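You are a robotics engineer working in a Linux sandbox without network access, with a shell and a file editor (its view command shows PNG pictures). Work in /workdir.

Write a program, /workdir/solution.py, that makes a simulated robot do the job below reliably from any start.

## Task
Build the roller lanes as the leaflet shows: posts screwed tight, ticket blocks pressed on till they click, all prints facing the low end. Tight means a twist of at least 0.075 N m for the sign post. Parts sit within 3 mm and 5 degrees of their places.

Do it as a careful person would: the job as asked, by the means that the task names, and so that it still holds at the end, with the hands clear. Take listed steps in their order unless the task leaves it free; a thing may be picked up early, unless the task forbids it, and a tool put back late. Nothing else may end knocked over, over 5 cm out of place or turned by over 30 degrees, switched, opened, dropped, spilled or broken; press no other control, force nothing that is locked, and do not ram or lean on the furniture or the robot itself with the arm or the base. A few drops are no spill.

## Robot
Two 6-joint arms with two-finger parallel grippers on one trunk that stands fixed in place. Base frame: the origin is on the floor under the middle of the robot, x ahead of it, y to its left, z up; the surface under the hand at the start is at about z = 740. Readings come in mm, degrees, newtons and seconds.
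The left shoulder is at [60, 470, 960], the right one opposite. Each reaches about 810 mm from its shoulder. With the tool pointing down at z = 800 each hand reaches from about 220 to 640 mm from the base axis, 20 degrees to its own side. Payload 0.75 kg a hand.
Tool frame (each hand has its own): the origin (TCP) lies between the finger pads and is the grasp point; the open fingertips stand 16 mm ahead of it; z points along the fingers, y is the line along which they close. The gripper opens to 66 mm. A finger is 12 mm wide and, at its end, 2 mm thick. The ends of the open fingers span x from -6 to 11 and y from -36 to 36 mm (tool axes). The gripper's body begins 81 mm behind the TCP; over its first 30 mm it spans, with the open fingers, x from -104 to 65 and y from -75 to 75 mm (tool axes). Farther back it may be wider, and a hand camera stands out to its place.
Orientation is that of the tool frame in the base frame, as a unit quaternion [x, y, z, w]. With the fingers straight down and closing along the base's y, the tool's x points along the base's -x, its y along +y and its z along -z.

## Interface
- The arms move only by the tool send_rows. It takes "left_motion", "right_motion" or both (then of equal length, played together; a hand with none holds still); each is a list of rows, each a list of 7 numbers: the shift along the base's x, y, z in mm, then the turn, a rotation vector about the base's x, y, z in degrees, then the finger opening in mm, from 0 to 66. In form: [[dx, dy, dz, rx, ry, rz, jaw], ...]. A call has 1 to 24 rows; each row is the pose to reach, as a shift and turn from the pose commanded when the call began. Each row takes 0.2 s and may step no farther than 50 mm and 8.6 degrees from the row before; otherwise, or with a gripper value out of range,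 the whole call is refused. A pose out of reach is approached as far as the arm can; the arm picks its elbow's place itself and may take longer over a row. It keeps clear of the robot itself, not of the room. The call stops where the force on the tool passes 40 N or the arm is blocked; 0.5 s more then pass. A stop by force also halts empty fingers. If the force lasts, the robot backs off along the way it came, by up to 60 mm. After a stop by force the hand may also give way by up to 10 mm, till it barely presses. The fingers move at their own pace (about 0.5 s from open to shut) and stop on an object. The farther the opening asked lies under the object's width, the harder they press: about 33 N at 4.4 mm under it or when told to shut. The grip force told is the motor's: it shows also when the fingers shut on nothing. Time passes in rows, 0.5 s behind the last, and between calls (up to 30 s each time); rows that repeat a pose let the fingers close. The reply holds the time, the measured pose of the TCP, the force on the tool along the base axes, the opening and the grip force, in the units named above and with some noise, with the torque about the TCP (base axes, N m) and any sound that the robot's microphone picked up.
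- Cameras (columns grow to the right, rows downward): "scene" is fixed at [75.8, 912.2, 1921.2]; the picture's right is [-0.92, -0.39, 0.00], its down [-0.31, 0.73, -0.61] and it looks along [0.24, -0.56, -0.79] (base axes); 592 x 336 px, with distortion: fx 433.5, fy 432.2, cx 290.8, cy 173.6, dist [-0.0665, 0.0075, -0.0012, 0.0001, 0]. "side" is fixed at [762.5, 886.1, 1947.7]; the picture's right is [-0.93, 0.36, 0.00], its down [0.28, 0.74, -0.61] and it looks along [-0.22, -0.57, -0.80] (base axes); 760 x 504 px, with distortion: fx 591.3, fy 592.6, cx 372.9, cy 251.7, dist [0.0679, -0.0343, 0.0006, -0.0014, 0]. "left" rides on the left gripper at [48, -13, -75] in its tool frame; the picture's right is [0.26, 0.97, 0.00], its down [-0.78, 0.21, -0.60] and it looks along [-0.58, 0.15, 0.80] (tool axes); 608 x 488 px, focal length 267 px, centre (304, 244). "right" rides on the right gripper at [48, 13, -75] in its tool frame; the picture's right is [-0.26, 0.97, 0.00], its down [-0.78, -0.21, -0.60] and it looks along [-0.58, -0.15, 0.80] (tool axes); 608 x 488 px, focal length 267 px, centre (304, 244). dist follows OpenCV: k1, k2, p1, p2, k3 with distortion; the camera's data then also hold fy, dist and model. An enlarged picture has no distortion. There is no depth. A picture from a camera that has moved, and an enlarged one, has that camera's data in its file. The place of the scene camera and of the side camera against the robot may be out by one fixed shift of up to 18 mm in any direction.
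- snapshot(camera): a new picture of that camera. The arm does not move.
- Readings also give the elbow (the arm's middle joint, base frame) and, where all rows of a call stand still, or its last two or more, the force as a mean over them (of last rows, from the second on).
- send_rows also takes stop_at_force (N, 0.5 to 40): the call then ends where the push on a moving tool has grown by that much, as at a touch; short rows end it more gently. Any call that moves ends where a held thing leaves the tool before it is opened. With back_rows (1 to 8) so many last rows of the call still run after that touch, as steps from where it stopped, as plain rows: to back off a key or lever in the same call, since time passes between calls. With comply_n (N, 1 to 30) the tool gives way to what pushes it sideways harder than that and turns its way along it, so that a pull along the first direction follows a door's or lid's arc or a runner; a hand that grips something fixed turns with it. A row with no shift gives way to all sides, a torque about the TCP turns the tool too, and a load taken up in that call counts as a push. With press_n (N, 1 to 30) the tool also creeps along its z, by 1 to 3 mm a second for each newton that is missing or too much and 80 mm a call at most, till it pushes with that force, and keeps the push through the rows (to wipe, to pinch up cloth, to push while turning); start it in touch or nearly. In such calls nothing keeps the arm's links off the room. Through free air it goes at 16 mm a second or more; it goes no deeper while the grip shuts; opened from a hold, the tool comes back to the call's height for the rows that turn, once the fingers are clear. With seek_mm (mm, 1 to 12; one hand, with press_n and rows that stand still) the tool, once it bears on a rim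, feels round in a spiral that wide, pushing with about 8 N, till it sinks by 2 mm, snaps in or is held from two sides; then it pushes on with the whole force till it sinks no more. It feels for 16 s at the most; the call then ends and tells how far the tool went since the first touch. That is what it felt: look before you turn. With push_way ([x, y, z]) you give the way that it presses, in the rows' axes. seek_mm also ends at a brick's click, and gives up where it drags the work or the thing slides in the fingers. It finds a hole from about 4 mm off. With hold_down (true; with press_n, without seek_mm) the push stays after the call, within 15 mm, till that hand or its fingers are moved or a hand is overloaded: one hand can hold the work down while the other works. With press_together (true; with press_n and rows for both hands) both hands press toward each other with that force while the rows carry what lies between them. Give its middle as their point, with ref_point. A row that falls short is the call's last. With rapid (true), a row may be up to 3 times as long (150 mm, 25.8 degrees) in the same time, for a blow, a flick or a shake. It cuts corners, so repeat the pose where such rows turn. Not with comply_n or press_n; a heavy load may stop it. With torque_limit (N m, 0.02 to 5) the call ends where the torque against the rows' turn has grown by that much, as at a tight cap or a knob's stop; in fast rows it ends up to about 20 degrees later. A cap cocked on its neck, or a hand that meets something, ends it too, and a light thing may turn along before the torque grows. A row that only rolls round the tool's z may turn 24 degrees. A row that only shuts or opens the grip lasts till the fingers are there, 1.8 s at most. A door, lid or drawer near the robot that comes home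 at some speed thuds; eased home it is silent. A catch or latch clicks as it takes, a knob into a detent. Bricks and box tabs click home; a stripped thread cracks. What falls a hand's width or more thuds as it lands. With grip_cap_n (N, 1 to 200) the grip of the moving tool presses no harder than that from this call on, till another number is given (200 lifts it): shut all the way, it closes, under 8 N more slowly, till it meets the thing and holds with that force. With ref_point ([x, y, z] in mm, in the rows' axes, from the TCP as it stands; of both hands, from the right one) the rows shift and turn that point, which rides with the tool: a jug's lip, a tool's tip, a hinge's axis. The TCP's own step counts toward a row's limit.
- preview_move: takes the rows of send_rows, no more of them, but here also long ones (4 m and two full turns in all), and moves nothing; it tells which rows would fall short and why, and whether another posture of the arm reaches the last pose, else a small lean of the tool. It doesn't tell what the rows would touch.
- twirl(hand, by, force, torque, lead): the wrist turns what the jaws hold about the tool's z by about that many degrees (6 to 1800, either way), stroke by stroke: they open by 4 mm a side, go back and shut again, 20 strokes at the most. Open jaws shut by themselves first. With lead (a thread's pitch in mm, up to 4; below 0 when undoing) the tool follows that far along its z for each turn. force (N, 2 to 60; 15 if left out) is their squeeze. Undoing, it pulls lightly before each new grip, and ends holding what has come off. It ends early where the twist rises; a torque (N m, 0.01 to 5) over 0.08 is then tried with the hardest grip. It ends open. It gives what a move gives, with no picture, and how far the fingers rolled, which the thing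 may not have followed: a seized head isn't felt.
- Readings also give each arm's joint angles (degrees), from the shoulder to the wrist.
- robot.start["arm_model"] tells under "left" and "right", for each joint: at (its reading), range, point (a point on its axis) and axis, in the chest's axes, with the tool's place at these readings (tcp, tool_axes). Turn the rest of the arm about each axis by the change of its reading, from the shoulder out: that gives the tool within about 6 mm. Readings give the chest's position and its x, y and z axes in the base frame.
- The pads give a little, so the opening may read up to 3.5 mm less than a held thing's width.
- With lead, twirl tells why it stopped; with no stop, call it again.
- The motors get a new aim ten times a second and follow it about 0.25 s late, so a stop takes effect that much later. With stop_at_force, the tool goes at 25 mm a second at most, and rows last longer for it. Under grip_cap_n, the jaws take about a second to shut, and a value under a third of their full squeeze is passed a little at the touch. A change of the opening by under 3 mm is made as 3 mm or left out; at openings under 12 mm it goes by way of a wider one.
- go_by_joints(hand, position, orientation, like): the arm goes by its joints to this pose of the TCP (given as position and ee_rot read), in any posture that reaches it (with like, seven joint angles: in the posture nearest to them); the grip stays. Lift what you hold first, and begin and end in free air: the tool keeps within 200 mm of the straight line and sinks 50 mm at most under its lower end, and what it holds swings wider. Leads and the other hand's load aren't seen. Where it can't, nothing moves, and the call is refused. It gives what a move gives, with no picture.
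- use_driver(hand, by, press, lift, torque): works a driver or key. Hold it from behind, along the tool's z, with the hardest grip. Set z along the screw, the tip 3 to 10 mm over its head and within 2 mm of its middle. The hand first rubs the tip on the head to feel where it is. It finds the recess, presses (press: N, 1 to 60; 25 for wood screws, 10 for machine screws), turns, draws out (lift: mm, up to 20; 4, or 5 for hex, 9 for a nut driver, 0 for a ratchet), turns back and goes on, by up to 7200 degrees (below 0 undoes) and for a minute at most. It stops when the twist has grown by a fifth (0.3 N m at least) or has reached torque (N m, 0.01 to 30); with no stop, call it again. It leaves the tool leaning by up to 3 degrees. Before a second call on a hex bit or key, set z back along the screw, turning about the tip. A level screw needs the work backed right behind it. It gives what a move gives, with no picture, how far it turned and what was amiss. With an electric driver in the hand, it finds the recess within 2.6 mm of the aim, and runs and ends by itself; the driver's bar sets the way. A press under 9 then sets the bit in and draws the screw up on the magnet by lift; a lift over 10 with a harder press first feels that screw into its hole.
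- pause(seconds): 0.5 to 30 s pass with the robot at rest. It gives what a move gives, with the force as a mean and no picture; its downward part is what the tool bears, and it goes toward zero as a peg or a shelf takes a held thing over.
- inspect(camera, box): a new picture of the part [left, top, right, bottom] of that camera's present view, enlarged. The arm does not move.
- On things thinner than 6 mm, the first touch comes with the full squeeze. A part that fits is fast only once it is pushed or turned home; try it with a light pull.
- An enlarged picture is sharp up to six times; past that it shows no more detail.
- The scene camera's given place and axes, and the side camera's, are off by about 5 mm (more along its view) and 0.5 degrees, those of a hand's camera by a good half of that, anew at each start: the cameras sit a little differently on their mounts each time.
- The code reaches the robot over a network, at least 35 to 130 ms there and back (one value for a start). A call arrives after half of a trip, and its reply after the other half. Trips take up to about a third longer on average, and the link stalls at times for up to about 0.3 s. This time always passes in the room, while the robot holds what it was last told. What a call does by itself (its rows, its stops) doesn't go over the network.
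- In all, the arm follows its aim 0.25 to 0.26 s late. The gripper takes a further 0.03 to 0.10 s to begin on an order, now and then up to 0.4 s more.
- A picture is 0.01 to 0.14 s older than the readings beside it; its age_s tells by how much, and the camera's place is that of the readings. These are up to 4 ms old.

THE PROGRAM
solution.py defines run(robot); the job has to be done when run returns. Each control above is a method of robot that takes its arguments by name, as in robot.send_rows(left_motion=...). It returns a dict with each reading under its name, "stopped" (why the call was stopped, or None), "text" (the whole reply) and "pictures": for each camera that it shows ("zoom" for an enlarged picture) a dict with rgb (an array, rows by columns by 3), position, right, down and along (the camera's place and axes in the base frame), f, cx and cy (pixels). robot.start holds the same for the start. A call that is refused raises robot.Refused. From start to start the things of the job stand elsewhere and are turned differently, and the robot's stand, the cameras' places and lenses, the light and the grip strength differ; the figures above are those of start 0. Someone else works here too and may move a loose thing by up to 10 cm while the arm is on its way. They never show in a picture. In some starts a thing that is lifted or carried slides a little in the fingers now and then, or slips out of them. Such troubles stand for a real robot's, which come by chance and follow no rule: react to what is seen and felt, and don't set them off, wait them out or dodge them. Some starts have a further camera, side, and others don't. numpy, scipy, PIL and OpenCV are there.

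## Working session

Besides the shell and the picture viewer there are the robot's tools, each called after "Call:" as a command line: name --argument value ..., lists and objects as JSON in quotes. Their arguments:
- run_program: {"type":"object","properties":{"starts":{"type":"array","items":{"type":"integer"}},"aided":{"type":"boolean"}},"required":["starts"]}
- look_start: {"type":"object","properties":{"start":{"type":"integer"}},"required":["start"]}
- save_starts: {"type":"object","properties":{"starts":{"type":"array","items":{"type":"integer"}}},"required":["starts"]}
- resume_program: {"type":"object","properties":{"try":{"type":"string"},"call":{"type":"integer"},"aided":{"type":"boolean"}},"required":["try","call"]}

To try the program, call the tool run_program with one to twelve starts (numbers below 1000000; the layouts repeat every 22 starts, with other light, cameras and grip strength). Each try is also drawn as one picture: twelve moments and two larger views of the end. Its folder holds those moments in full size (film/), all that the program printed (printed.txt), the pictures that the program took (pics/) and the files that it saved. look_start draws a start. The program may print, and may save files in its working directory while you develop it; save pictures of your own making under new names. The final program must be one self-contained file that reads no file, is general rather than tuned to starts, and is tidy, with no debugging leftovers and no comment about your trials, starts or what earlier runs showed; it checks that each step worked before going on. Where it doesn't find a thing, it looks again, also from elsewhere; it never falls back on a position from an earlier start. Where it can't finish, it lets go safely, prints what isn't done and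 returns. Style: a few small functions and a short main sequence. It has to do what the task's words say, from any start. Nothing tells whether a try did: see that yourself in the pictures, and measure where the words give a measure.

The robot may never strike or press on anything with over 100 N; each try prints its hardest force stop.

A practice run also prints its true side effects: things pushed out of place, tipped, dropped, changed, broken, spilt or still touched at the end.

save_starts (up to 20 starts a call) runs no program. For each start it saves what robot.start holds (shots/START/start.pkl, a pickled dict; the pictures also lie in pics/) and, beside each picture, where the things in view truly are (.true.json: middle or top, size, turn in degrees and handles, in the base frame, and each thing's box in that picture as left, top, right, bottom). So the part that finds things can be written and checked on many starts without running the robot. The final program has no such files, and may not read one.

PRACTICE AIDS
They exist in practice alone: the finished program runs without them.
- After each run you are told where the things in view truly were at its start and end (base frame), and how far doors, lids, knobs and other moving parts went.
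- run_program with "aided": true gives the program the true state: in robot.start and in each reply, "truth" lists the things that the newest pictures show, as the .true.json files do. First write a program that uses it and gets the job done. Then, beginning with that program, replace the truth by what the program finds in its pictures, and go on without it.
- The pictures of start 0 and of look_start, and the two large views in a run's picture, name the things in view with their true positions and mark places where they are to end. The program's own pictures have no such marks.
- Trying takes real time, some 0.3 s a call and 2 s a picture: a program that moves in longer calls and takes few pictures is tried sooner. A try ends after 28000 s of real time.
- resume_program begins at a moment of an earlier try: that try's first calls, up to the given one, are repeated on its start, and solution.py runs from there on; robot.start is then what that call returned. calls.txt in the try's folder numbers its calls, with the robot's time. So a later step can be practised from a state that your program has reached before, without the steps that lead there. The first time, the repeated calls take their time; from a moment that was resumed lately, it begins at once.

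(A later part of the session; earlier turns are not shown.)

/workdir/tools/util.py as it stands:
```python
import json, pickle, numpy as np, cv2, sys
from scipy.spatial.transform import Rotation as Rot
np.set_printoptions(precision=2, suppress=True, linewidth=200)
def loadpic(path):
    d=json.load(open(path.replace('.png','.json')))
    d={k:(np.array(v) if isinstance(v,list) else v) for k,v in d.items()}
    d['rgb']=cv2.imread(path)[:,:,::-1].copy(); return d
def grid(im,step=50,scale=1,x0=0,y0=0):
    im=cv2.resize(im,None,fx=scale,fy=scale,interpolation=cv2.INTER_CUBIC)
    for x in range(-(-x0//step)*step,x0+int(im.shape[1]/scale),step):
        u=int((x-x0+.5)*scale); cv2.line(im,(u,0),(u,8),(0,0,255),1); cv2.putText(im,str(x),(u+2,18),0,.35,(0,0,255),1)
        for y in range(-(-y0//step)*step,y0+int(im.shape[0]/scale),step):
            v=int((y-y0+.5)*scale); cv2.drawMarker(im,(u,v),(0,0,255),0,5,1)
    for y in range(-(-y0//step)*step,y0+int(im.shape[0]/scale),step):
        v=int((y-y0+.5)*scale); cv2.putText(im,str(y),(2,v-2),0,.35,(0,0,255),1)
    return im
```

```bash
cd /workdir && cat src/k_skills.py src/l_fasten.py
```

```text
# ---------------------------------------------------------------- handling

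BETWEEN = (152, 70, 456, 314)


def withdraw(arm):
    arm.line(backed(arm.tool, 20), pace=6)
    arm.line(raised(arm, arm.tool, 50))


def close_on(arm, tool, opening, width, name):
    """Moves in along the fingers and shuts them on something of a known width."""
    arm.grip(opening)
    arm.line(backed(tool, 16), pace=15)
    arm.approach(backed(tool, 12), within=0.8, tries=4, way=tool[:3, 2])
    arm.advance(backed(tool, 12), tool, 5)
    say("  at grip", arm.miss(tool))
    if length(arm.miss(tool)) > 6:
        raise Trouble("something is in the way to the %s" % name)
    arm.grip(0)
    state(arm, "  shut")
    if not -4 < arm.width - width < 2.5:
        raise Trouble("the fingers missed the %s" % name)


def pick(bench, thing, grip):
    """Looks at a part, takes it and lifts it."""
    arm, kind, relief = grip.arm, thing.kind, bench.relief()
    hovers = (raised(arm, backed(askew(kind, thing.place, grip.k, grip.nudge), 55), up) for up in range(0, 200, 15))
    bench.park(bench.other(arm))
    arm.grip(66)
    bench.go(arm, next(tool for tool in hovers if relief.admits(tool, 66, 8)))
    if thing.fixture:
        place = sight_fixture(bench, snap(arm), thing.fixture) @ thing.local
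    else:
        place = thing.local = sight_part([snap(arm)], thing, bench.hiders(thing.middle, thing))
    close_on(arm, askew(kind, place, grip.k, grip.nudge), grip.opening, kind.widths[grip.k], kind.name)
    rise = kind.entry + 12 if thing.fixture else 12
    thing.local, thing.fixture = inverse(kind.grips[grip.k]) if grip.nudge.any() else inverse(arm.tool) @ place, arm
    arm.line(raised(arm, arm.tool, min(rise, 24)), pace=4)
    state(arm, "  lifted")
    arm.line(raised(arm, arm.tool, 40))
    if grip.nudge.any():
        sight_held([snap(arm)], thing)


def hand_over(bench, thing, offer, k, taker):
    giver, kind = thing.fixture, thing.kind
    bench.park(taker)
    bench.go(giver, offer)
    taker.grip(66)
    bench.go(taker, backed(thing.place @ kind.grips[k], 55))
    place = sight_part([snap(taker)], thing, [(hand(round(giver.width)), giver.tool)], (4, 4, 4, 3, 3, 3))
    close_on(taker, place @ kind.grips[k], kind.opening(k), kind.widths[k], kind.name)
    thing.local, thing.fixture = inverse(taker.tool) @ place, taker
    giver.grip(min(giver.width + 16, 66))
    giver.line(backed(giver.tool, 60), pace=10)
    state(taker, "  has it")
    bench.park(giver)


def best_place(arm, thing, places, relief):
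    """Of some places for a held part, the one that suits the hand best, and its cost."""
    tools = places @ inverse(thing.local)
    costs, opening = strain(arm, tools, thing.kind.entry + 15), min(round(arm.width) + 6, 66)
    for margin, least, toll in ((2, 0.5, 0), (0, -1.5, 2)):
        for n, in cheapest(costs, DEAR + 2):
            if relief.admits(tools[n], opening, least, margin):
                return places[n], costs[n] + toll
    return None, np.inf


def lower(arm, tool, point, height, push=0):
    """Comes in line over a pose and goes down in stages till the hand is held up; gives the height that is left."""
    arm.line(shifted(tool, (height + 11) * UP))
    arm.approach(shifted(tool, height * UP), point)
    say("  over", arm.miss(shifted(tool, height * UP), point), turn_of(tool @ inverse(arm.tool)))
    stages = np.linspace(height, -3, int(height / 7) + 2)
    for above, below in zip(stages, stages[1:]):
        arm.advance(shifted(tool, above * UP), shifted(tool, below * UP), 3)
        say("    stage %.1f" % below, arm.miss(shifted(tool, below * UP), point), arm.force)
        if -arm.miss(tool, point)[2] > below + 4:
            break
    if push:
        arm.press(-push * UP, point)
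    state(arm, "  lowered %s" % arm.miss(tool, point))
    return -arm.miss(tool, point)[2]


def insert(bench, thing, seat, aside):
    """Carries a held part over its seat on the deck, lowers it and lets go; gives whether it went in."""
    arm, kind, deck, relief = thing.fixture, thing.kind, bench.one("deck"), bench.relief()
    bench.go(arm, raised(arm, deck.place @ seat @ inverse(thing.local), kind.entry + 25))
    views = [snap(arm, BETWEEN), snap(arm)]
    sight_held(views, thing)
    place = sight_fixture(bench, views[1], deck) @ pose(aside * X) @ seat
    if best_place(arm, thing, place[None], relief)[0] is None:
        return False
    tool, arm.snapped = place @ inverse(thing.local), False
    if lower(arm, tool, thing.local[:3, 3], kind.entry + 3, kind.push) > kind.home:
        show([snap(arm)], [])
        arm.relax()
        arm.line(shifted(tool, (kind.entry + 12) * UP), pace=5)
        return False
    thing.local, thing.fixture, thing.fast = seat, deck, arm.snapped
    let_go(arm, relief)
    check_seat(bench, arm, thing)
    return True


def check_seat(bench, arm, thing):
    view = snap(arm)
    seat = sight_fixture(bench, view, thing.fixture) @ thing.local
    hiders = [(bench.whole(thing.fixture, thing), seat @ inverse(thing.local))]
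    fit = Fit([view], thing.shape, seat, (1, 1, 4, 2, 2, 2), (8, 5, 3, 2, 2), hiders)
    say("  seat", thing.kind.name, "%.2f" % fit.share, fit.count, step_of(inverse(seat) @ fit.place), fit.doubt)
    show([view], [(thing.shape, fit.place)], hiders)


def let_go(arm, relief):
    openings = [min(round(arm.width) + play, 66) for play in (14, 11, 8)]
    arm.relax()
    arm.grip(next((opening for opening in openings if relief.admits(arm.tool, opening, -1)), openings[-1]))
    withdraw(arm)


def free_spots(bench, thing, arm, avoid=0):
    """Flat poses on the table, near an arm, that leave a part well away from all else."""
    near_deck = grown(heights(bench.all("deck")), 50) > TABLE
    taken = (heights(bench.lying(thing), bench.ground) > TABLE) | (bench.table == 0) | (avoid > 0) | near_deck
    room = CELL * cv2.distanceTransform(np.uint8(~taken), cv2.DIST_L2, 5)
    spots = GRID[::10, ::10][room[::10, ::10] > length(thing.shape.cloud - thing.kind.middle).max() + 20]
    spots = spots[np.argsort(abs(length((spots - arm.shoulder)[:, :2]) - 400) + length((spots - thing.middle)[:, :2]) / 4)]
    return np.reshape([flat(*spot[:2], TABLE, yaw) for spot in spots[:12] for yaw in range(0, 360, 45)], (-1, 4, 4))


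def lay_down(bench, thing, place):
    arm, relief, tool = thing.fixture, bench.relief(), place @ inverse(thing.local)
    bench.go(arm, raised(arm, tool, 35))
    lower(arm, tool, thing.local[:3, 3], 8)
    thing.local, thing.fixture = shifted(place, (thing.place - place)[:3, 3] * [1, 1, 0]), None
    let_go(arm, relief)


def get_rid_of(bench, thing):
    """Lays a held part on the table in any way that the grip allows."""
    ways = (np.array(thing.kind.rests)[:, None] @ thing.kind.same).reshape(-1, 1, 4, 4)
    places = (free_spots(bench, thing, thing.fixture) @ ways).reshape(-1, 4, 4)
    place, _ = best_place(thing.fixture, thing, places, bench.relief())
    if place is None:
        raise Trouble("no room to lay the %s down" % thing.kind.name)
    lay_down(bench, thing, place)


def in_the_way(bench, thing):
    """The loose part that lies most in the way of the nearer hand."""
    shoulder = min((arm.shoulder for arm in bench.arms), key=lambda shoulder: length(shoulder - thing.middle))
    front = thing.middle + 60 * unit((shoulder - thing.middle) * [1, 1, 0])
    return min((other for other in bench.loose() if other is not thing), default=None,
               key=lambda other: length(carry(other.place, other.shape.cloud) - front).min())


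def move_aside(bench, thing, avoid=0, upright=False, others=2):
    """Takes a part and lays it down elsewhere; if need be some others go first."""
    rest = inverse(flat(*thing.middle[:2], carry(thing.place, thing.shape.cloud)[:, 2].min())) @ thing.place
    places = np.vstack([free_spots(bench, thing, arm, avoid) for arm in bench.arms]) @ (thing.kind.rests[0] if upright else rest)
    sets = [Sets(arm, thing.kind, places, bench.relief(thing)) for arm in bench.arms]
    _, grip = choose(bench, [thing], sets)
    if grip:
        pick(bench, thing, grip)
        lay_down(bench, thing, ready(bench, thing, sets))
    elif others and (other := in_the_way(bench, thing)):
        move_aside(bench, other, avoid, others=0)
        move_aside(bench, thing, avoid, upright, others - 1)
    else:
        raise Trouble("the %s is out of reach" % thing.kind.name)


def choose(bench, things, sets):
    """The part that is easiest to bring to a place and its first grip, if there is one."""
    ways, best = [sets], (2 * DEAR, things[0], None)
    for _ in range(2):
        ways.append([Relay(arm, onward) for arm, onward in zip(bench.arms, ways[-1][::-1])])
    for nudged, hops, enough in ((0, 0, 1.2), (0, 1, 3.5), (1, 0, 4), (1, 1, 6), (0, 2, 9), (1, 2, 12)):
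        for thing, onward in itertools.product(things, ways[hops]):
            if best[0] > enough:
                cost, grip = plan(Takes(onward.arm, thing, bench.relief(thing), nudged), onward, best[0])
                best = (cost, thing, grip) if grip else best
    if best[2]: say("plan", best[1].kind.name, best[1].middle, "%.1f" % best[0], best[2].arm.side, best[2].nudge, step_of(best[1].kind.grips[best[2].k]))
    return best[1:]


def ready(bench, thing, sets):
    """Passes a held part between the hands till one can set it down well; gives the place for that."""
    for passes in range(4):
        arm = thing.fixture
        place, cost = best_place(arm, thing, sets[0].places, sets[0].relief)
        own, other = sets[::arm.sign]
        ways = (meeting(arm, thing.local, arm.width, onward) for onward in (other, Relay(other.arm, own)))
        way = next((way for way in ways if way[0] + 2 < cost), None) if cost > 3.5 and passes < 3 else None
        if not way:
            break
        say("hand over", cost, way[0], step_of(way[1]), step_of(thing.kind.grips[way[2]]))
        hand_over(bench, thing, *way[1:], other.arm)
    if place is None:
        get_rid_of(bench, thing)
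        raise Trouble("the %s can't be set down in this grip" % thing.kind.name)
    say("insert", arm.side, "%.1f" % cost)
    return place


def install(bench, name, seat):
    """Brings a part of a kind into a seat on the deck, by way of the other hand if need be."""
    deck = bench.one("deck")
    base = inverse(deck.place)
    sets = [Sets(arm, KINDS[name], deck.place @ seat @ KINDS[name].same, bench.relief()) for arm in bench.arms]
    things = [thing for thing in bench.all(name) if thing.fixture is not deck]
    if not things:
        raise Trouble("a %s is missing" % name)
    thing = next((thing for thing in things if thing.fixture in bench.arms), None)
    if not thing:
        for unread in (thing for thing in things if not thing.examined):
            examine(bench, unread)
        thing, grip = choose(bench, things, sets)
        if not grip:
            move_aside(bench, thing, upright=True)
            raise Trouble("the %s lay badly" % name)
        pick(bench, thing, grip)
    for aside in (0, 1, -1, 0, 2, -2, 0):
        if insert(bench, thing, base @ ready(bench, thing, sets), aside):
            return
    raise Trouble("the %s doesn't go in" % name)


# ---------------------------------------------------------------- fastening

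def hover(bench, arm, tool, by):
    """Goes over a pose near the deck and gives how the deck is shifted as seen from there."""
    deck = bench.one("deck")
    before = deck.place
    bench.park(bench.other(arm))
    arm.grip(66)
    bench.go(arm, raised(arm, backed(tool, 15), by))
    return sight_fixture(bench, snap(arm), deck) @ inverse(before)


def tiptoe(point, heading, lean, toward):
    """A tool pose that has the lowest corner of the shut finger tips at a point, and that corner."""
    tool, tips = pointing(point, heading, lean, toward), corners((-4, 10), (-2, 2), [17])
    tip = np.average(tips, 0, np.exp(-2 * tips @ tool[2, :3]))
    return tool @ pose(-tip), tip


def press_home(bench, block):
    """Presses a ticket block down with the finger tips, harder and harder, till it clicks."""
    relief = bench.relief()
    pokes = [tiptoe(carry(block.place, 32 * Z), *way)
             for way in itertools.product(range(0, 360, 30), range(0, 61, 10), range(0, 360, 20))]
    costs = np.array([strain(arm, np.array([tool for tool, _ in pokes]), 20) for arm in bench.arms])
    for side, n in cheapest(costs):
        arm, (tool, tip) = bench.arms[side], pokes[n]
        if relief.admits(shifted(tool, 3 * UP), 0):
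            break
    else:
        raise Trouble("no hand can press on the %s" % block.kind.name)
    tool, arm.snapped = hover(bench, arm, tool, 40) @ tool, False
    arm.grip(0)
    lower(arm, tool, tip, 7)
    with suppress(Trouble):
        for force in range(9, 34, 3):
            if not arm.snapped:
                arm.press(-force * UP, tip)
                state(arm, "  press %d %s" % (force, arm.miss(tool, tip)))
    block.fast = arm.snapped
    arm.relax()
    withdraw(arm)


def strokes(arm, post, relief):
    """The runs of tool poses in which an arm can turn a post clockwise, with their costs."""
    for tilt in range(-50, 51, 10):
        tools = post.place @ spins(-Z, 8) @ pose((0, 0, 72), (180, 0, 0)) @ pose(by=tilt * Y) @ pose((-2.5, 0, -6))
        rolls, costs = arm.joints(tools)[:, 5], strain(arm, tools)
        good = [cost < 3 and relief.admits(tool, 30) for cost, tool in zip(costs, tools)] & (abs(rolls - np.roll(rolls, 1)) < 30)
        for first in range(len(tools)):
            run = (first + np.arange(np.cumprod(np.roll(good, -first))[:22].sum())) % len(tools)
            if len(run) > 4:
                yield costs[run].mean() + 20 / len(run), arm, tools[run]


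def screw(bench, post):
    """Turns a post down its stud, stroke by stroke, till the twist says that it is tight."""
    relief = bench.relief(post)
    options = [stroke for arm in bench.arms for stroke in strokes(arm, post, relief)]
    if not options:
        raise Trouble("no hand can turn the post")
    _, arm, stroke = min(options, key=lambda option: option[0])
    say("stroke", arm.side, len(stroke), angle(stroke[0, :3, 2], -UP))
    count, twists, lead = len(stroke), [], np.zeros(6)
    stroke = hover(bench, arm, stroke[count // 2], 55) @ stroke
    path, strokes_per_turn = arm.joints(stroke), 45 / (count - 1)
    arm.grip(34)
    arm.line(stroke[count // 2], pace=10)
    arm.follow(path[count // 2:])
    back, forth = np.reshape(arm.aims([*path[::-1], *path] * 2)[2 * count:], (2, count, 6))
    push = [arm.effort(q, -2 * UP, (0, 0, 0)) for q in path]
    for _ in range(round(9 * strokes_per_turn)):
        arm.send(back + lead)
        lead += 0.6 * (path[0] - arm.offsets - arm.read)
        start = arm.miss(stroke[0])
        if length(arm.miss(stroke[0]) * [1, 1, 0.4]) > 2:
            say("  empty", start)
            arm.send(forth + lead)
            continue
        arm.grip(0)
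        arm.send(forth + lead + push)
        if not 11 < arm.width < 17 or length(arm.miss(stroke[-1])) > 9:
            raise Trouble("the fingers are not true on the post")
        twists.append(arm.reply[arm.side + "_torque"][2])
        state(arm, "  stroke %d %s %s" % (8 * len(twists) * (count - 1), start, arm.miss(stroke[-1])))
        arm.grip(34)
        turns = len(twists) / strokes_per_turn
        if turns > 7 or turns > 3.6 and np.median(twists[-3:]) > np.median(twists[:round(2 * strokes_per_turn)]) + 0.07:
            post.fast = True
            break
    withdraw(arm)
    check_seat(bench, arm, post)


# ---------------------------------------------------------------- moving the deck

SEATS = [("post", [flat(x, STUD_LINE, 0) for x in LANES]), ("rail", [flat(x, 0, 0) for x in RAIL_LINES]),
         ("roller", [flat(x, *axle) for axle in AXLES for x in LANES]),
         ("yellow block", [flat(LANES[0], PIN_LINE, 0)]), ("orange block", [flat(LANES[1], PIN_LINE, 0)]),
         ("stop", [flat(x, STOP_LINE, 6) for x in LANES]), ("header", [flat(0, STUD_LINE, 100)])]


def in_order(deck):
    """The kinds and seats in the leaflet's order; within a step the far seats come first."""
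    return [(name, seat) for name, seats in SEATS for seat in sorted(seats, key=lambda s: -(deck.place @ s)[0, 3])]


def working_poses(deck):
    """For each seat the tool poses, in the deck's frame, that can fill it when its turn comes, and their costs."""
    built = [deck]
    for name, seat in in_order(deck):
        kind, relief = KINDS[name], Relief(built, TABLE)
        ks = [k for k, tool in enumerate(deck.place @ seat @ kind.grips)
              if tool[2, 2] < -0.4 and relief.admits(tool, kind.opening(k, 7)) and kind.fits(k)]
        built.append(Thing(kind, seat, deck))
        yield seat @ kind.grips[ks], kind.costs[ks], kind.entry + 15


def sweep(start, end):
    return filled(cells(np.vstack([carry(where, DECK.solids[0]) for where in (start, end)])))


def best_spot(bench):
    """The pose near its own in which the deck's hardest seat is easiest to fill and far parts have room."""
    deck = bench.one("deck")
    here, poses = deck.place, list(working_poses(deck))
    blocked = grown(np.uint8((heights(bench.all("mat") + bench.all("holder"), bench.ground) > TABLE) | (bench.table == 0)), 5)
    blocked, askance = blocked * (1 - sweep(here, here)), (yaw_of(here) + 45) % 90 - 45

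    far = [thing for thing in bench.loose() if min(length((thing.middle - arm.shoulder)[:2]) for arm in bench.arms) > 660]

    def hardest(where):
        gaps = [DECK.distance(carry(inverse(where) @ thing.place, thing.shape.cloud)).min() for thing in far]
        seats = [min((strain(arm, where @ tools, lift) + costs).min() for arm in bench.arms) for tools, costs, lift in poses]
        return max(*seats, 6 - min(gaps, default=60) / 10)

    best = hardest(here) - 2, here
    for step in sorted(itertools.product(range(-130, -20, 6), range(-96, 97, 12), (0, -askance)), key=length):
        there, toll = shifted(here @ flat(0, 0, 0, step[2]), (*step[:2], 0)), length(step) / 80
        if toll + 1 < best[0] and not (blocked * sweep(here, there)).any():
            best = min(best, (hardest(there) + toll, there), key=lambda spot: spot[0])
    say("spot", hardest(here), best[0], step_of(here), step_of(best[1]))
    return best[1]


def take_peg(bench, arm, peg, move):
    """Pinches a peg of the deck, if possible with the jaws closing along the pull."""
    deck = bench.one("deck")
    relief, start = bench.relief(deck), deck.place
    tools = np.array([tiptoe(peg + turn(toward * UP) @ (-2, 0, 2), toward + flip, lean, toward)[0]
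                      for toward in range(0, 360, 15) for flip in (0, 180) for lean in (15, 25, 35, 45)])
    for n, in cheapest(strain(arm, tools, 40) + strain(arm, move @ tools) + 2 * abs(tools[:, 1, 1])):
        if all(relief.admits(tool, 24) for tool in (tools[n], move @ tools[n], backed(tools[n], 50))):
            arm.grip(66)
            bench.go(arm, raised(arm, backed(tools[n], 50), 20))
            return close_on(arm, sight_fixture(bench, snap(arm), deck) @ inverse(start) @ tools[n], 24, 8, "deck's peg")
    raise Trouble("the %s hand can't take hold of the deck" % arm.side)


def pull_deck(bench, goal):
    """Both hands slide the deck to a pose by its two near pegs."""
    deck = bench.one("deck")
    pegs = carry(deck.place, corners(LANES, (STUD_LINE, PIN_LINE), [0]))
    pegs = sorted(pegs[np.argsort(pegs[:, 0])[:2]], key=lambda peg: -peg[1])
    for arm, peg in zip(bench.arms, pegs):
        take_peg(bench, arm, peg, goal @ inverse(deck.place))
    start, holds = deck.place, [inverse(deck.place) @ arm.tool for arm in bench.arms]
    pulls = [np.zeros(3), np.zeros(3)]
    count = int(length((goal - start)[:3, 3]) / 15) + 1
    for share in [*np.linspace(0, 1, count + 1)[1:], 1, 1, 1]:
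        tools = [between(start, goal, share) @ hold for hold in holds]
        rows = {arm.side + "_motion": arm.rows(arm.aims([arm.joints(between(arm.tool, tool, s)) for s in (0.3, 0.6, 1, 1)], pull))
                for arm, tool, pull in zip(bench.arms, tools, pulls)}
        reply = bench.robot.send_rows(**rows)
        for arm, tool, pull in zip(bench.arms, tools, pulls):
            arm.heed(reply)
            pull += 0.25 * arm.miss(tool) * [1, 1, 0]
            state(arm, "  pull %s %s" % (arm.miss(tool), pull))
        deck.local = level(between(*(arm.tool @ inverse(hold) for arm, hold in zip(bench.arms, holds)), 0.5), DECK_TOP)
        if length((goal - deck.place)[:3, 3]) < 4:
            break
    for arm in bench.arms:
        arm.relax()
    for arm in bench.arms:
        arm.grip(24)
        arm.line(backed(arm.tool, 50), pace=10)


def hemmed_in(bench, thing):
    """Whether a loose part would be hard to take once the unit stands."""
    deck = bench.one("deck")
    unit_parts = [Thing(KINDS[name], seat, deck) for name, seat in in_order(deck)[:-1]]
    relief = Relief(unit_parts + [other for other in bench.things if not other.kind.entry], bench.ground)
    takes = [Takes(arm, thing, relief, True) for arm in bench.arms]
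    return not any(take.grip(n, k) for take in takes for n, k in cheapest(take.costs, 2.5))


def make_room(bench):
    """Brings the deck and the loose parts within easy reach, after laying aside what is in the deck's way."""
    deck, goal = bench.one("deck"), best_spot(bench)
    if length((goal - deck.place)[:3, 3]) > 15:
        way = grown(sweep(deck.place, goal) * (1 - grown(sweep(deck.place, deck.place), 4)), 24)
        for thing in bench.loose():
            if (way * (heights([thing]) > TABLE)).any():
                move_aside(bench, thing, way)
        pull_deck(bench, goal)
    for thing in sorted(bench.loose(), key=lambda thing: thing.middle[0]):
        if hemmed_in(bench, thing):
            move_aside(bench, thing)
    deck.fast = True
```

```bash
cd /workdir && cat src/m_main.py dev/common.py build.sh; cat tools/dry.py tools/ed.py tools/ss.py tools/lr.py
```

```text
# ---------------------------------------------------------------- the job

FASTENINGS = {"post": screw, "yellow block": press_home, "orange block": press_home}


def stand_back(bench):
    """Frees both hands from whatever they were doing; a part that is still held stays in the hand."""
    for arm in bench.arms:
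        arm.relax()
        arm.mishaps.append(arm.tool)
        load = bench.held(arm)
        if load and arm.width < 1.2:
            bench.things.remove(load)
        if bench.held(arm):
            arm.line(raised(arm, arm.tool, 40), pace=6)
        elif length(arm.miss(arm.home)) > 30:
            arm.grip(min(arm.width + 12, 66) if arm.jaw == 0 else arm.jaw)
            withdraw(arm)
    for arm in bench.arms:
        bench.park(arm)


def look_over(bench):
    """Finds out anew where everything is; the first time the arms are calibrated as well."""
    if bench.things:
        stand_back(bench)
    else:
        for arm in bench.arms:
            snap(arm)
            arm.swing(arm.home)
    views = overview(bench)
    if not bench.things:
        learn_arms(bench, views)
    take_stock(bench, views)
    checkpoint(bench, "stock")


def undone(bench):
    """The steps of the leaflet that are still open."""
    for name, seat in in_order(bench.one("deck")):
        thing = bench.seated(name, seat)
        if not thing or (name in FASTENINGS and not thing.fast):
            yield name, seat, thing


def build(bench):
    if not bench.one("deck").fast:
        make_room(bench)
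        checkpoint(bench, "deck")
    while step := next(undone(bench), None):
        name, seat, thing = step
        if thing:
            FASTENINGS[name](bench, thing)
        else:
            install(bench, name, seat)
        if thing and not thing.fast:
            raise Trouble("the %s isn't fast" % name)
        bench.troubles = 0
        checkpoint(bench, name)
    for arm in bench.arms:
        bench.park(arm)


def run(robot):
    bench = Bench(robot)
    while bench.troubles < 5:
        try:
            look_over(bench)
            return build(bench)
        except (Trouble, robot.Refused) as trouble:
            print("trouble:", trouble)
            bench.troubles += 1
import pickle, time, os, traceback
np.set_printoptions(precision=2, suppress=True, linewidth=200)
LOG=[]
out=open('out.txt','w')
CALLS=[0]; T0=time.time()
def say(*a): print(*a,file=out,flush=True)
def slim(r): return {a:b for a,b in r.items() if a not in('pictures','truth','arm_model')}
def state(A,tag=''):
    r=A.reply; say(tag,'F',A.force,'M',r[A.side+'_torque'],'w',A.width,r[A.side+'_grasp_force'],r['stopped'] or '',words(r))
def words(r):
    return ' | '.join(l for l in r['text'].split('\n') if not l.startswith(('left_','right_','chest','truth','clock','stopped: None','right joints allow','left joints allow')))[:400]
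SHOWN=[0]
def show(views,things,hiders=()):
    ims=[]
    for view in views:
        im=(255*(view.rgb[:,:,::-1]/255.)**.75).astype(np.uint8)
        for shape,where in things:
            P,D=view.samples(shape,where,hiders,6)
            for u in view.pixels(carry(inverse(view.camera)@where,P)): cv2.circle(im,(int(u[0]*16),int(u[1]*16)),12,(0,0,255),-1,cv2.LINE_AA,4)
        ims.append(cv2.resize(im,(im.shape[1]*488//im.shape[0],488)))
    LOG.append(dict(kind='show',n=SHOWN[0]+1,places=[w for _,w in things]))
    SHOWN[0]+=1; cv2.imwrite('s%03d.jpg'%SHOWN[0],np.hstack(ims)); say('    [s%03d]'%SHOWN[0])
_snap=snap
def snap(A,box=None,tag=''):
    v=_snap(A,box)
    LOG.append(dict(kind='pic',side=A.side,read=A.read.copy(),width=A.width,tag=tag,n=SHOWN[0]+1,pic=dict(rgb=cv2.imencode('.jpg',v.rgb,[1,97])[1],f=v.focal,cx=v.centre[0]+.5,cy=v.centre[1]+.5,**dict(zip(('right','down','along','position'),(A.forward(A.read)@pose(A.mounts[-1][:3],A.mounts[-1][3:]))[:3].T))))); return v
START=os.getcwd().split('start')[-1]
class Spy:
    def __init__(s,robot): s.robot=robot; s.start=robot.start; s.Refused=robot.Refused; s.last=robot.start
    def __getattr__(s,name):
        def call(**k):
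            CALLS[0]+=1; r=s.last=getattr(s.robot,name)(**k); w=words(r)
            if name=='send_rows' and w: say('    <%d>'%CALLS[0],w)
            return r
        return call
NAMES={'post':'sign post','rail':'side rail','roller':'roller','stop':'front stop','header':'header sign','yellow block':'block','orange block':'block'}
def audit(B,tag):
    if 'truth' not in B.robot.start or not B.things: return
    T=B.robot.snapshot(camera='scene')['truth']; D=[t for t in T if t['name']=='lane deck']
    if not D: return say('  AUDIT no deck')
    d=B.one('deck').place; yaw=D[0]['yaw']; d2=flat(*D[0]['centre'][:2],DECK_TOP,yaw)
    say('  AUDIT deck',step_of(inverse(d)@d2),[(t['name'],carry(inverse(d2),t['centre']).round().tolist(),(t['yaw']-yaw+90)%360-90,t['tilt']) for t in T if NAMES.get(tag,'?') in t['name'] and abs(carry(inverse(d2),t['centre'])[:2]).max()<145])
def census(B):
    if 'truth' not in B.robot.start or not B.things: return
    T=B.robot.snapshot(camera='scene')['truth']; d=inverse(B.one('deck').place); odd=[]
    for t in T:
        own=[x for x in B.things if NAMES.get(x.kind.name,'?') in t['name'] and x.kind.entry]
        if own and (m:=min(length(x.middle-t['centre']) for x in own))>9: odd.append((t['name'],np.round(t['centre']).tolist(),'deck',carry(d,t['centre']).round().tolist(),t['yaw'],t['tilt'],round(m)))
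    say('  CENSUS',len(T),odd)
def checkpoint(B,tag=''):
    robot=B.robot
    audit(B,tag) if tag not in('stock','deck') else census(B)
    if 'clock' not in robot.last: robot.pause(seconds=0.5)
    say('== call',CALLS[0],'clock',robot.last['clock'],'real %.0f'%(time.time()-T0),tag); keep=[(A.reply,) for A in B.arms]
    B.robot=None
    for A in B.arms: A.robot=None; A.reply=None
    things=B.things; index=lambda f:None if f is None else f.side if isinstance(f,Arm) else things.index(f)
    d=dict(calls=CALLS[0],arms=[dict(A.__dict__) for A in B.arms],bench={k:v for k,v in B.__dict__.items() if k not in('arms','things')},things=[(t.kind.name,index(t.fixture),{k:v for k,v in t.__dict__.items() if k not in('kind','shape','fixture')}) for t in things])
    pickle.dump(d,open('/workdir/tmp/ck/%s_%.2f.pkl'%(START,robot.last['clock']),'wb')); pickle.dump(d,open('ck%04d.pkl'%CALLS[0],'wb'))
    B.robot=robot
    for A,(r,) in zip(B.arms,keep): A.robot=robot; A.reply=r
def restore(B,d):
    for A,own in zip(B.arms,d['arms']): A.__dict__.update({k:v for k,v in own.items() if k not in('robot','reply')})
    B.__dict__.update({k:v for k,v in d['bench'].items() if k!='robot'}); B.things=[Thing(KINDS[n],None) for n,_,_ in d['things']]
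    for t,(_,f,own) in zip(B.things,d['things']): t.__dict__.update(own); t.fixture=None if f is None else B.arms[f=='right'] if isinstance(f,str) else B.things[f]
    CALLS[0]=d['calls']
def setup(robot):
    B=Bench(robot); name='/workdir/tmp/ck/%s_%.2f.pkl'%(START,robot.start['clock'])
    if robot.start['clock']>0: restore(B,pickle.load(open(name,'rb'))); return B
    look_over(B); return B
def main(robot):
    B=Bench(robot); fresh=robot.start['clock']>0
    if fresh: restore(B,pickle.load(open('/workdir/tmp/ck/%s_%.2f.pkl'%(START,robot.start['clock']),'rb')))
    total=0
    while B.troubles<3 and total<6:
        try:
            if not fresh: look_over(B)
            fresh=False; build(B); say('DONE troubles',total); print('DONE',total); return
        except (Trouble,robot.Refused) as t:
            say('TROUBLE',t,[(f.name,f.lineno) for f in traceback.extract_tb(t.__traceback__)][1:]); B.troubles+=1; total+=1; fresh=False
            for A in B.arms: show([snap(A)],[])
            census(B)
    say('GAVE UP'); print('GAVE UP')
_take=Arm.take
def take(self,reply):
    _take(self,reply)
    if hasattr(self,'aim'): LOG.append(dict(kind='take',side=self.side,aim=self.aim.copy(),read=self.read.copy(),r=slim(reply),call=CALLS[0]))
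Arm.take=take
def run(robot):
    try: main(Spy(robot))
    except Exception: say(traceback.format_exc()); print(traceback.format_exc()[-300:])
    finally: pickle.dump(LOG,open('log.pkl','wb'))
def peek(A,name):
    if 'truth' in A.robot.start:
        T=A.robot.snapshot(camera='scene')['truth']; say('      TRUE',[(t['centre'],t['yaw'],t['tilt']) for t in T if t['name']==name])
#!/bin/bash
cd /workdir
cat src/*.py "$@" > solution.py
python3 -m py_compile solution.py && rm -rf __pycache__
"""dry run of build() on the offline stock of a layout, with a perfect mock arm and mock sight"""
import sys,traceback
from lay import *
import lay, off
G=off.__dict__
VERB='-v' in sys.argv
def say(*a):
    if VERB or str(a[0]).startswith(('spot',)): print(*a)
    if a[0] in('hand over',): N['over']+=1
    if a[0]=='plan': N['plans']=N.get('plans','')+' '+a[1][0]+a[3]+('n' if a[5].any() else '')
G['say']=say
N={}
WIDTH=[0]
def world(s):
    B=Bench(FakeRobot(s)); W=pickle.load(open(f'/workdir/tmp/stock_{s}.pkl','rb')); B.table,B.ground=W['table'],W['ground']
    for n,p,f in W['things']:
        B.things.append(Thing(KINDS[n],p,f and B.one(f))); B.things[-1].examined=True
    for t in B.all('header'):
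        h=[x for x in truths(s) if x['name']=='header sign'][0]
        if abs((yaw_of(t.place)-h['yaw']+180)%360-180)>90: t.local=t.local@about((0,-12,0),180*Z)
    return B
class Mock:
    Refused=KeyError
    def __init__(s,start): s.start=start
    def send_rows(s,**k):
        N['calls']+=1; N['rows']+=max(map(len,k.values()))
        return {'stopped':None,'text':'','left_torque':[0,0,0],'right_torque':[0,0,0]}
    def snapshot(s,camera): N['pics']+=1; return {'pictures':s.start['pictures']}
    def inspect(s,camera,box): N['pics']+=1; return {'pictures':{'zoom':s.start['pictures'][camera]}}
def heed(a,reply):
    a.reply=reply
    for _ in range(3): a.read=a.aim-a.sag(a.read)-a.band*a.slack
    if a.jaw>0: a.width=a.jaw; a.was=False
    elif not getattr(a,'was',False): a.width=WIDTH[0]; a.was=True
    sp=a.spare(a.tool)
    if sp<-3: print('   beyond range %.0f'%sp,a.side,[f.name for f in traceback.extract_stack()[-7:-2]],a.read.round(),a.stretch(a.tool).round())
Arm.heed=heed
def press(a,*k): a.snapped=True
Arm.press=press
Arm.effort=lambda a,*k:np.zeros(6)
_close=close_on
def close_on(arm,tool,opening,width,name): WIDTH[0]=width-1; _close(arm,tool,opening,width,name); WIDTH[0]=13.6
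G['close_on']=close_on
class F:
    def __init__(s,views,shape,guess,*a,**k): s.place=guess; s.share=.9; s.count=300; s.doubt=np.zeros(6)
G['Fit']=F; G['best_fit']=F
_View=View
def snap(arm,part=None):
    N['pics']+=1; m=list(arm.mounts); v=_View(arm,arm.robot.start['pictures'][arm.side]); arm.mounts=m; return v
G['snap']=snap
def checkpoint(B,tag=''):
    if VERB: print('==',tag,N)
G['checkpoint']=checkpoint
def prepare(s):
    B=world(s); R=Mock(B.robot.start); B.robot=R; N.update(calls=0,rows=0,pics=0,over=0,plans=''); WIDTH[0]=13.6
    for a in B.arms: a.robot=R; _View(a,R.start['pictures'][a.side]); a.swing(a.home)
    return B
if __name__=='__main__':
  for s in [int(x) for x in sys.argv[1:] if x[0]!='-']:
    B=prepare(s); t=time.time()
    for _ in range(3):
      try: build(B); print(s,'OK',*N.values(),'%.0fs'%(time.time()-t)); break
      except Trouble as e: print(s,'TROUBLE',e,[(f.name,f.lineno) for f in traceback.extract_tb(e.__traceback__)][1:],*N.values(),'%.0fs'%(time.time()-t)); stand_back(B)
    sys.stdout.flush()
def sub(p,a,b):
    p='/workdir/'+p; s=open(p).read(); assert s.count(a)>=1,(p,a); open(p,'w').write(s.replace(a,b,1))
def cut(p,a,b,new=''):
    p='/workdir/'+p; s=open(p).read(); i=s.index(a); j=s.index(b,i) if b else len(s); open(p,'w').write(s[:i]+new+s[j:])
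import sys,glob,cv2,numpy as np
run=glob.glob('/workdir/runs/%03d_start%s'%(int(sys.argv[1].split(':')[0]),(sys.argv[1].split(':')+['*'])[1]))[0]; H=int(sys.argv[2]); W=1400
ims=[]
for n in sys.argv[3:]:
    for k in (range(int(n.split('-')[0]),int(n.split('-')[1])+1) if '-' in n else [int(n)]):
        im=cv2.imread(run+'/s%03d.jpg'%k)
        if im is None: continue
        im=cv2.resize(im,(im.shape[1]*H//im.shape[0],H),interpolation=cv2.INTER_AREA); cv2.putText(im,str(k),(4,18),0,.6,(0,255,255),2); ims.append(im[:,:W])
rows=[[]]
for im in ims:
    if sum(i.shape[1] for i in rows[-1])+im.shape[1]>W: rows.append([])
    rows[-1].append(im)
rows=[np.hstack(r) for r in rows]; w=max(r.shape[1] for r in rows)
cv2.imwrite('/workdir/tmp/m.jpg',np.vstack([np.pad(r,((0,0),(0,w-r.shape[1]),(0,0))) for r in rows]))
from off import *
import off
def load(run,start='*'):
    d=glob.glob('/workdir/runs/%03d_start%s'%(run,start))[0]; s=int(d.split('start')[-1]); B=Bench(FakeRobot(s%22 if s%22<20 else 0)); L=pickle.load(open(d+'/log.pkl','rb'))
    return d,B,L
def restore(B,d):
    d=pickle.load(open(d,'rb'))
    for A,own in zip(B.arms,d['arms']): A.__dict__.update({k:v for k,v in own.items() if k not in('robot','reply')})
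    B.__dict__.update({k:v for k,v in d['bench'].items() if k!='robot'}); B.things=[Thing(KINDS[n],None) for n,_,_ in d['things']]
    for t,(_,f,own) in zip(B.things,d['things']): t.__dict__.update(own); t.fixture=None if f is None else B.arms[f=='right'] if isinstance(f,str) else B.things[f]
def views(B,L,n):
    A=dict(zip(('left','right'),B.arms)); return [view_of(A,e) for e in L if e['kind']=='pic' and e['n']==n]
def before(d,B,n):
    """restores the last checkpoint before picture n"""
    import re
    call=None
    for l in open(d+'/out.txt'):
        if l.startswith('== call'): call=int(l.split()[2])
        if '[s%03d]'%n in l: break
    restore(B,d+'/ck%04d.pkl'%call)
```

View /workdir/start0/pics/000_side.png

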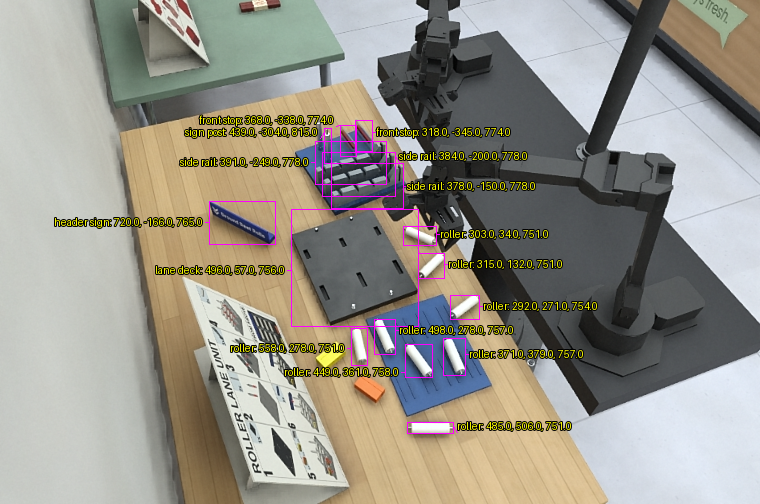

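```bash
cd /workdir && cat tools/dryall.sh tools/lay.py tools/off.py tools/top.py; grep -h "^spot" runs/031*/out.txt; ls runs | tail -15
```

```text
#!/bin/bash
cd /workdir/tools
A=(); B=(); i=0; for s in ${@:-$(seq 0 19)}; do if ((i%2)); then B+=($s); else A+=($s); fi; i=$((i+1)); done
(OMP_NUM_THREADS=1 OPENBLAS_NUM_THREADS=1 timeout 560 python3 dry.py ${A[@]} > ../tmp/dry_a.txt 2>&1 & OMP_NUM_THREADS=1 OPENBLAS_NUM_THREADS=1 timeout 560 python3 dry.py ${B[@]} > ../tmp/dry_b.txt 2>&1; wait)
cat ../tmp/dry_a.txt ../tmp/dry_b.txt | grep -v '^spot' | cut -c1-220
from off import *
def truths(start):
    out=[]
    for f in glob.glob(f'/workdir/shots/{start}/pics/*.true.json'):
        for t in json.load(open(f))['things']:
            if not any(o['name']==t['name'] and o['centre']==t['centre'] for o in out): out.append(t)
    return out
if __name__=='__main__':
    names={}
    for s in range(20):
        T=truths(s); d=[t for t in T if t['name']=='lane deck'][0]
        for t in T: names[t['name']]=names.get(t['name'],0)+1
        row=[]
        for t in T:
            if t['name']=='roller' or 'block' in t['name']:
                c=np.array(t['centre'][:2]); r=[length(c-[60,y]) for y in (470,-470)]; i=int(np.argmin(r)); b=np.degrees(np.arctan2(c[1]-(470,-470)[i],c[0]-60))
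                if min(r)>585: row.append('%s%s(%d,%d)r%d off%d'%(t['name'][0],'LR'[i],*c,min(r),abs((t['yaw']-b+90)%180-90)))
        front=[(t['name'][0],*map(int,t['centre'][:2])) for t in T if (t['name']=='roller' or 'block' in t['name']) and t['centre'][0]<d['centre'][0]-100 and abs(t['centre'][1]-d['centre'][1])<170]
        print(s,sum(t['name']=='roller' for t in T),sum('block' in t['name'] for t in T),' '.join(row),'| front',front)
    print(names)
    print([(s,t['tilt'],t['foot_top_z']) for s in range(20) for t in truths(s) if 'block' in t['name']])
"""offline helpers: load src, fake arms"""
import sys,pickle,glob,json,time
sys.path.insert(0,'/workdir/tools')
for f in sorted(glob.glob('/workdir/src/*.py')): exec(compile(open(f).read(),f,'exec'),globals())
from util import loadpic, grid
from mont import mont
say=show=state=checkpoint=peek=lambda *a:None
np.set_printoptions(precision=2, suppress=True, linewidth=200)
class FakeRobot:
    def __init__(s,start): s.start=pickle.load(open(f'/workdir/shots/{start}/start.pkl','rb'))
def arms_for(start):
    r=FakeRobot(start); return {s:Arm(r,s) for s in ('left','right')}
def view_of(A,e):
    if e['pic']['rgb'].ndim<3: e['pic']['rgb']=cv2.imdecode(e['pic']['rgb'],1)
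    a=A[e['side']]; a.read=e['read']; a.width=e['width']; return View(a,e['pic'])
def draw(view,things,scale=2,im=None,col=(0,0,255),hiders=(),gamma=1.0):
    if im is None: im=cv2.resize((255*(view.rgb[:,:,::-1]/255.)**gamma).astype(np.uint8),None,fx=scale,fy=scale,interpolation=cv2.INTER_CUBIC)
    for shape,where in things:
        P,D=view.samples(shape,where,hiders,4/scale*1.5)
        for u in view.pixels(carry(inverse(view.camera)@where,P)): cv2.circle(im,(int((u[0]+.5)*scale*16-8),int((u[1]+.5)*scale*16-8)),10,col,-1,cv2.LINE_AA,4)
    return im
def ray(view,uv):
    c=view.camera; return c[:3,3],unit(c[:3,:3]@np.r_[(np.array(uv,float)-view.centre)/view.focal,1])
def meet(rays):
    M=[np.eye(3)-np.outer(d,d) for o,d in rays]; p=np.linalg.solve(sum(M),sum(m@o for m,(o,d) in zip(M,rays)))
    return p,[round(float(length(m@(p-o))),2) for m,(o,d) in zip(M,rays)]
def on_plane(r,where,axis,value):
    i=inverse(where); o=carry(i,r[0]); d=i[:3,:3]@r[1]; return o+d*(value-o[axis])/d[axis]
def load_run(run):
    run=glob.glob(f'/workdir/runs/{run:03d}_*')[0] if isinstance(run,int) else run
    start=int(run.split('start')[-1]); A=arms_for(start); c=pickle.load(open(f'/workdir/tmp/cal_{start}.pkl','rb'))
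    for s,a in A.items(): a.offsets,a.mount_error,a.mounts=c[s]
    L=pickle.load(open(run+'/log.pkl','rb')); V={}
    for e in L:
        if e['kind']=='pic': v=view_of(A,e); v.entry=e; V.setdefault(e['tag'],[]).append(v)
    return A,V,c['deck'],L
def rectify(view,where,axis,value,us,vs,k=6,gamma=.7,step=10):
    ax=[i for i in range(3) if i!=axis]; U,W=np.meshgrid(np.arange(us[0],us[1],1/k),np.arange(vs[1],vs[0],-1/k)); P=np.full(U.shape+(3,),float(value)); P[...,ax[0]]=U; P[...,ax[1]]=W
    im=cv2.remap((255*(view.rgb[:,:,::-1]/255.)**gamma).astype(np.uint8),view.pixels(carry(inverse(view.camera)@where,P)).astype(np.float32),None,cv2.INTER_CUBIC)
    for u in range(-400,400,step):
        for w in range(-400,400,step):
            p=(int((u-us[0])*k),int((vs[1]-w)*k)); cv2.drawMarker(im,p,(0,0,255),0,4,1)
        cv2.putText(im,str(u),(int((u-us[0])*k)-8,10),0,.35,(0,255,255),1); cv2.putText(im,str(u),(0,int((vs[1]-u)*k)+4),0,.35,(0,255,255),1)
    return im
def param_fit(views,build,p0,where,reaches=(8,6,4,3,2,2),sig=2.0,free=(3,3,3,.3,.3,2),wob=(.4,.4,.4,.1,.1,.1),hiders=()):
    names=list(p0); p=np.array([p0[n] for n in names],float); pf=p.copy(); n=len(p); x=np.zeros(6*(len(views)+1))
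    mk=lambda p:build(**dict(zip(names,p)))
    for reach in reaches:
        S=mk(p); dE=[(mk(p+np.eye(n)[k]*.01).edges-S.edges)/.01 for k in range(n)]; rows=[]; res=[]; ws=[]
        for i,v in enumerate(views):
            f=Fit.__new__(Fit); f.place=stepped(stepped(where,x[:6]),x[6*i+6:6*i+12]); m=f.match(v,S,hiders,reach)
            if m is None: continue
            miss,slope,plain=f.misses(*m); P=m[1]; a,b=S.edges[:,0],S.edges[:,1]; d=b-a
            t=(((P[:,None]-a)*d).sum(2)/np.maximum((d*d).sum(1),1e-9)).clip(0,1); k=length(P[:,None]-a-t[...,None]*d).argmin(1); t=t[np.arange(len(P)),k][:,None]
            J=np.zeros((len(P),n+len(x)))
            for j in range(n): J[:,j]=((dE[j][k,0]*(1-t)+dE[j][k,1]*t)*slope[:,:3]).sum(1)
            J[:,n:n+6]=slope; J[:,n+6*i+6:n+6*i+12]=slope; rows.append(J); res.append(miss); ws.append(plain)
        J=np.vstack(rows); r=np.concatenate(res); w0=np.concatenate(ws); W=1/np.r_[np.full(n,sig),free,np.tile(wob,len(views))]**2; d=np.zeros(J.shape[1]); cur=np.r_[p-pf,x]
        for it in range(6):
            w=w0/(1+((r-J@d)/(.3*reach))**2)**2; H=J.T*w@J+np.diag(W); d=np.linalg.solve(H,J.T*w@r-W*cur)
        p=p+d[:n]; x=x+d[n:]
    sd=np.sqrt(np.diag(np.linalg.inv(H)))
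    print(' '.join('%s=%.2f(%.2f)'%t for t in zip(names,p,sd))); where=stepped(where,x[:6]); print(' pose',where[:3,3],yaw_of(where),'share %.2f'%np.mean((abs(r-J@d)<1)&(w0>0)))
    return mk(p),[stepped(where,x[6*i+6:6*i+12]) for i in range(len(views))]
"""top views of the offline stock of some layouts -> tmp/m.jpg"""
from dry import *
COL={'deck':(90,90,90),'mat':(200,150,90),'holder':(160,120,90),'post':(200,200,200),'rail':(150,150,150),'roller':(255,255,255),'stop':(0,0,255),'yellow block':(0,230,230),'orange block':(0,140,255),'header':(160,0,0)}
def top(B,title,k=0.42):
    W,H=int(1500*k),int(800*k); im=np.full((H,W,3),60,np.uint8)
    px=lambda p:np.int32(np.c_[(750-p[:,1])*k,(900-p[:,0])*k]*16)
    t=np.argwhere(B.table>0); cv2.fillConvexPoly(im,cv2.convexHull(px(GRID[t[:,0],t[:,1]])),(110,150,180),cv2.LINE_AA,4)
    if np.ndim(B.ground):
        t=np.argwhere(B.ground>TABLE)
        for p in px(GRID[t[:,0],t[:,1]])[::7]: cv2.circle(im,tuple(p//16),1,(120,60,160),-1)
    for t in sorted(B.things,key=lambda t:t.middle[2]+(t.kind.entry>0)*100):
        for s in t.shape.solids: cv2.fillConvexPoly(im,cv2.convexHull(px(carry(t.place,s))),COL[t.kind.name],cv2.LINE_AA,4)
        if t.kind.name=='deck':
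            for x in LANES: cv2.circle(im,tuple(px(carry(t.place,[[x,STUD_LINE,0]]))[0]//16),3,(0,255,0),-1)
        if t.kind.marks:
            a=px(carry(t.place,[t.kind.middle,t.kind.middle-40*Y]))//16; cv2.line(im,tuple(a[0]),tuple(a[1]),(0,0,0),1)
    for a in B.arms:
        for r in (603,700): cv2.circle(im,tuple(px(a.shoulder[None])[0]//16),int(r*k),(0,120,0),1)
    cv2.putText(im,title,(5,20),0,.7,(255,255,255),2); return im
if __name__=='__main__':
    ims=[top(world(int(s)),s) for s in sys.argv[1:]]
    ims+=[ims[0]*0]*(-len(ims)%3)
    cv2.imwrite('/workdir/tmp/m.jpg',np.vstack([np.hstack(ims[i:i+3]) for i in range(0,len(ims),3)]))
spot inf 1.4400097756372525 [497.4   62.67 761.     0.     0.     3.16] [475.4   62.67 761.     0.     0.     3.16]
spot inf 1.6674691878133894 [517.81 104.35 761.     0.     0.    -1.  ] [465.81 104.35 761.     0.     0.    -1.  ]
spot inf 2.4741388544852003 [577.61  43.52 761.     0.     0.   -81.  ] [471.61  79.52 761.     0.     0.   -81.  ]
spot inf 2.4725719863725297 [577.52  43.92 761.     0.     0.   -81.15] [471.52  79.92 761.     0.     0.   -81.15]
spot inf 2.5198775483841147 [578.6   49.05 761.     0.     0.   -77.93] [502.6   73.05 761.     0.     0.   -77.93]
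spot 3.34146457265554 1.34146457265554 [511.95 -63.5  761.    -0.    -0.   -91.37] [511.95 -63.5  761.    -0.    -0.   -91.37]
spot 2.5257450703941116 0.5257450703941116 [447.18 114.37 761.    -0.    -0.   -93.08] [447.18 114.37 761.    -0.    -0.   -93.08]
spot 3.4809052036908357 1.236496390446215 [ 492.72 -126.86  761.      0.      0.    -86.42] [ 464.72 -138.86  761.     -0.     -0.    -90.  ]
spot 3.4997994101109358 1.236556636098538 [ 492.88 -127.    761.      0.      0.    -86.41] [ 464.88 -139.    761.     -0.     -0.    -90.  ]
spot 3.3518326491221986 1.329647534679663 [ 492.48 -126.83  761.      0.      0.    -86.41] [ 470.48 -138.83  761.     -0.     -0.    -90.  ]
spot inf 2.407818265463124 [527.04 -11.78 761.     0.     0.   -89.98] [415.04 -35.78 761.     0.     0.   -89.98]
spot inf 2.344463147588482 [525.94   9.09 761.    -0.    -0.   -94.78] [425.94 -26.91 761.    -0.    -0.   -94.78]
spot inf 2.8515957794090747 [508.25  -3.14 761.     0.     0.    88.07] [420.25   8.86 761.     0.     0.    88.07]
spot 0.943948637375843 -1.056051362624157 [418.77 -55.48 761.     0.     0.   -88.65] [418.77 -55.48 761.     0.     0.   -88.65]
spot 4.422277555881516 1.4474500305571099 [435.32  49.66 761.     0.     0.   -89.42] [401.32  49.66 761.     0.     0.   -89.42]
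spot 4.4711318590160065 1.49631958608218 [435.82  49.76 761.     0.     0.   -89.4 ] [401.82  49.76 761.     0.     0.   -89.4 ]
029_start4
030_start0
030_start1
031_start0
031_start11
031_start12
031_start15
031_start17
031_start18
031_start19
031_start2
031_start3
031_start5
031_start7
031_start9
```

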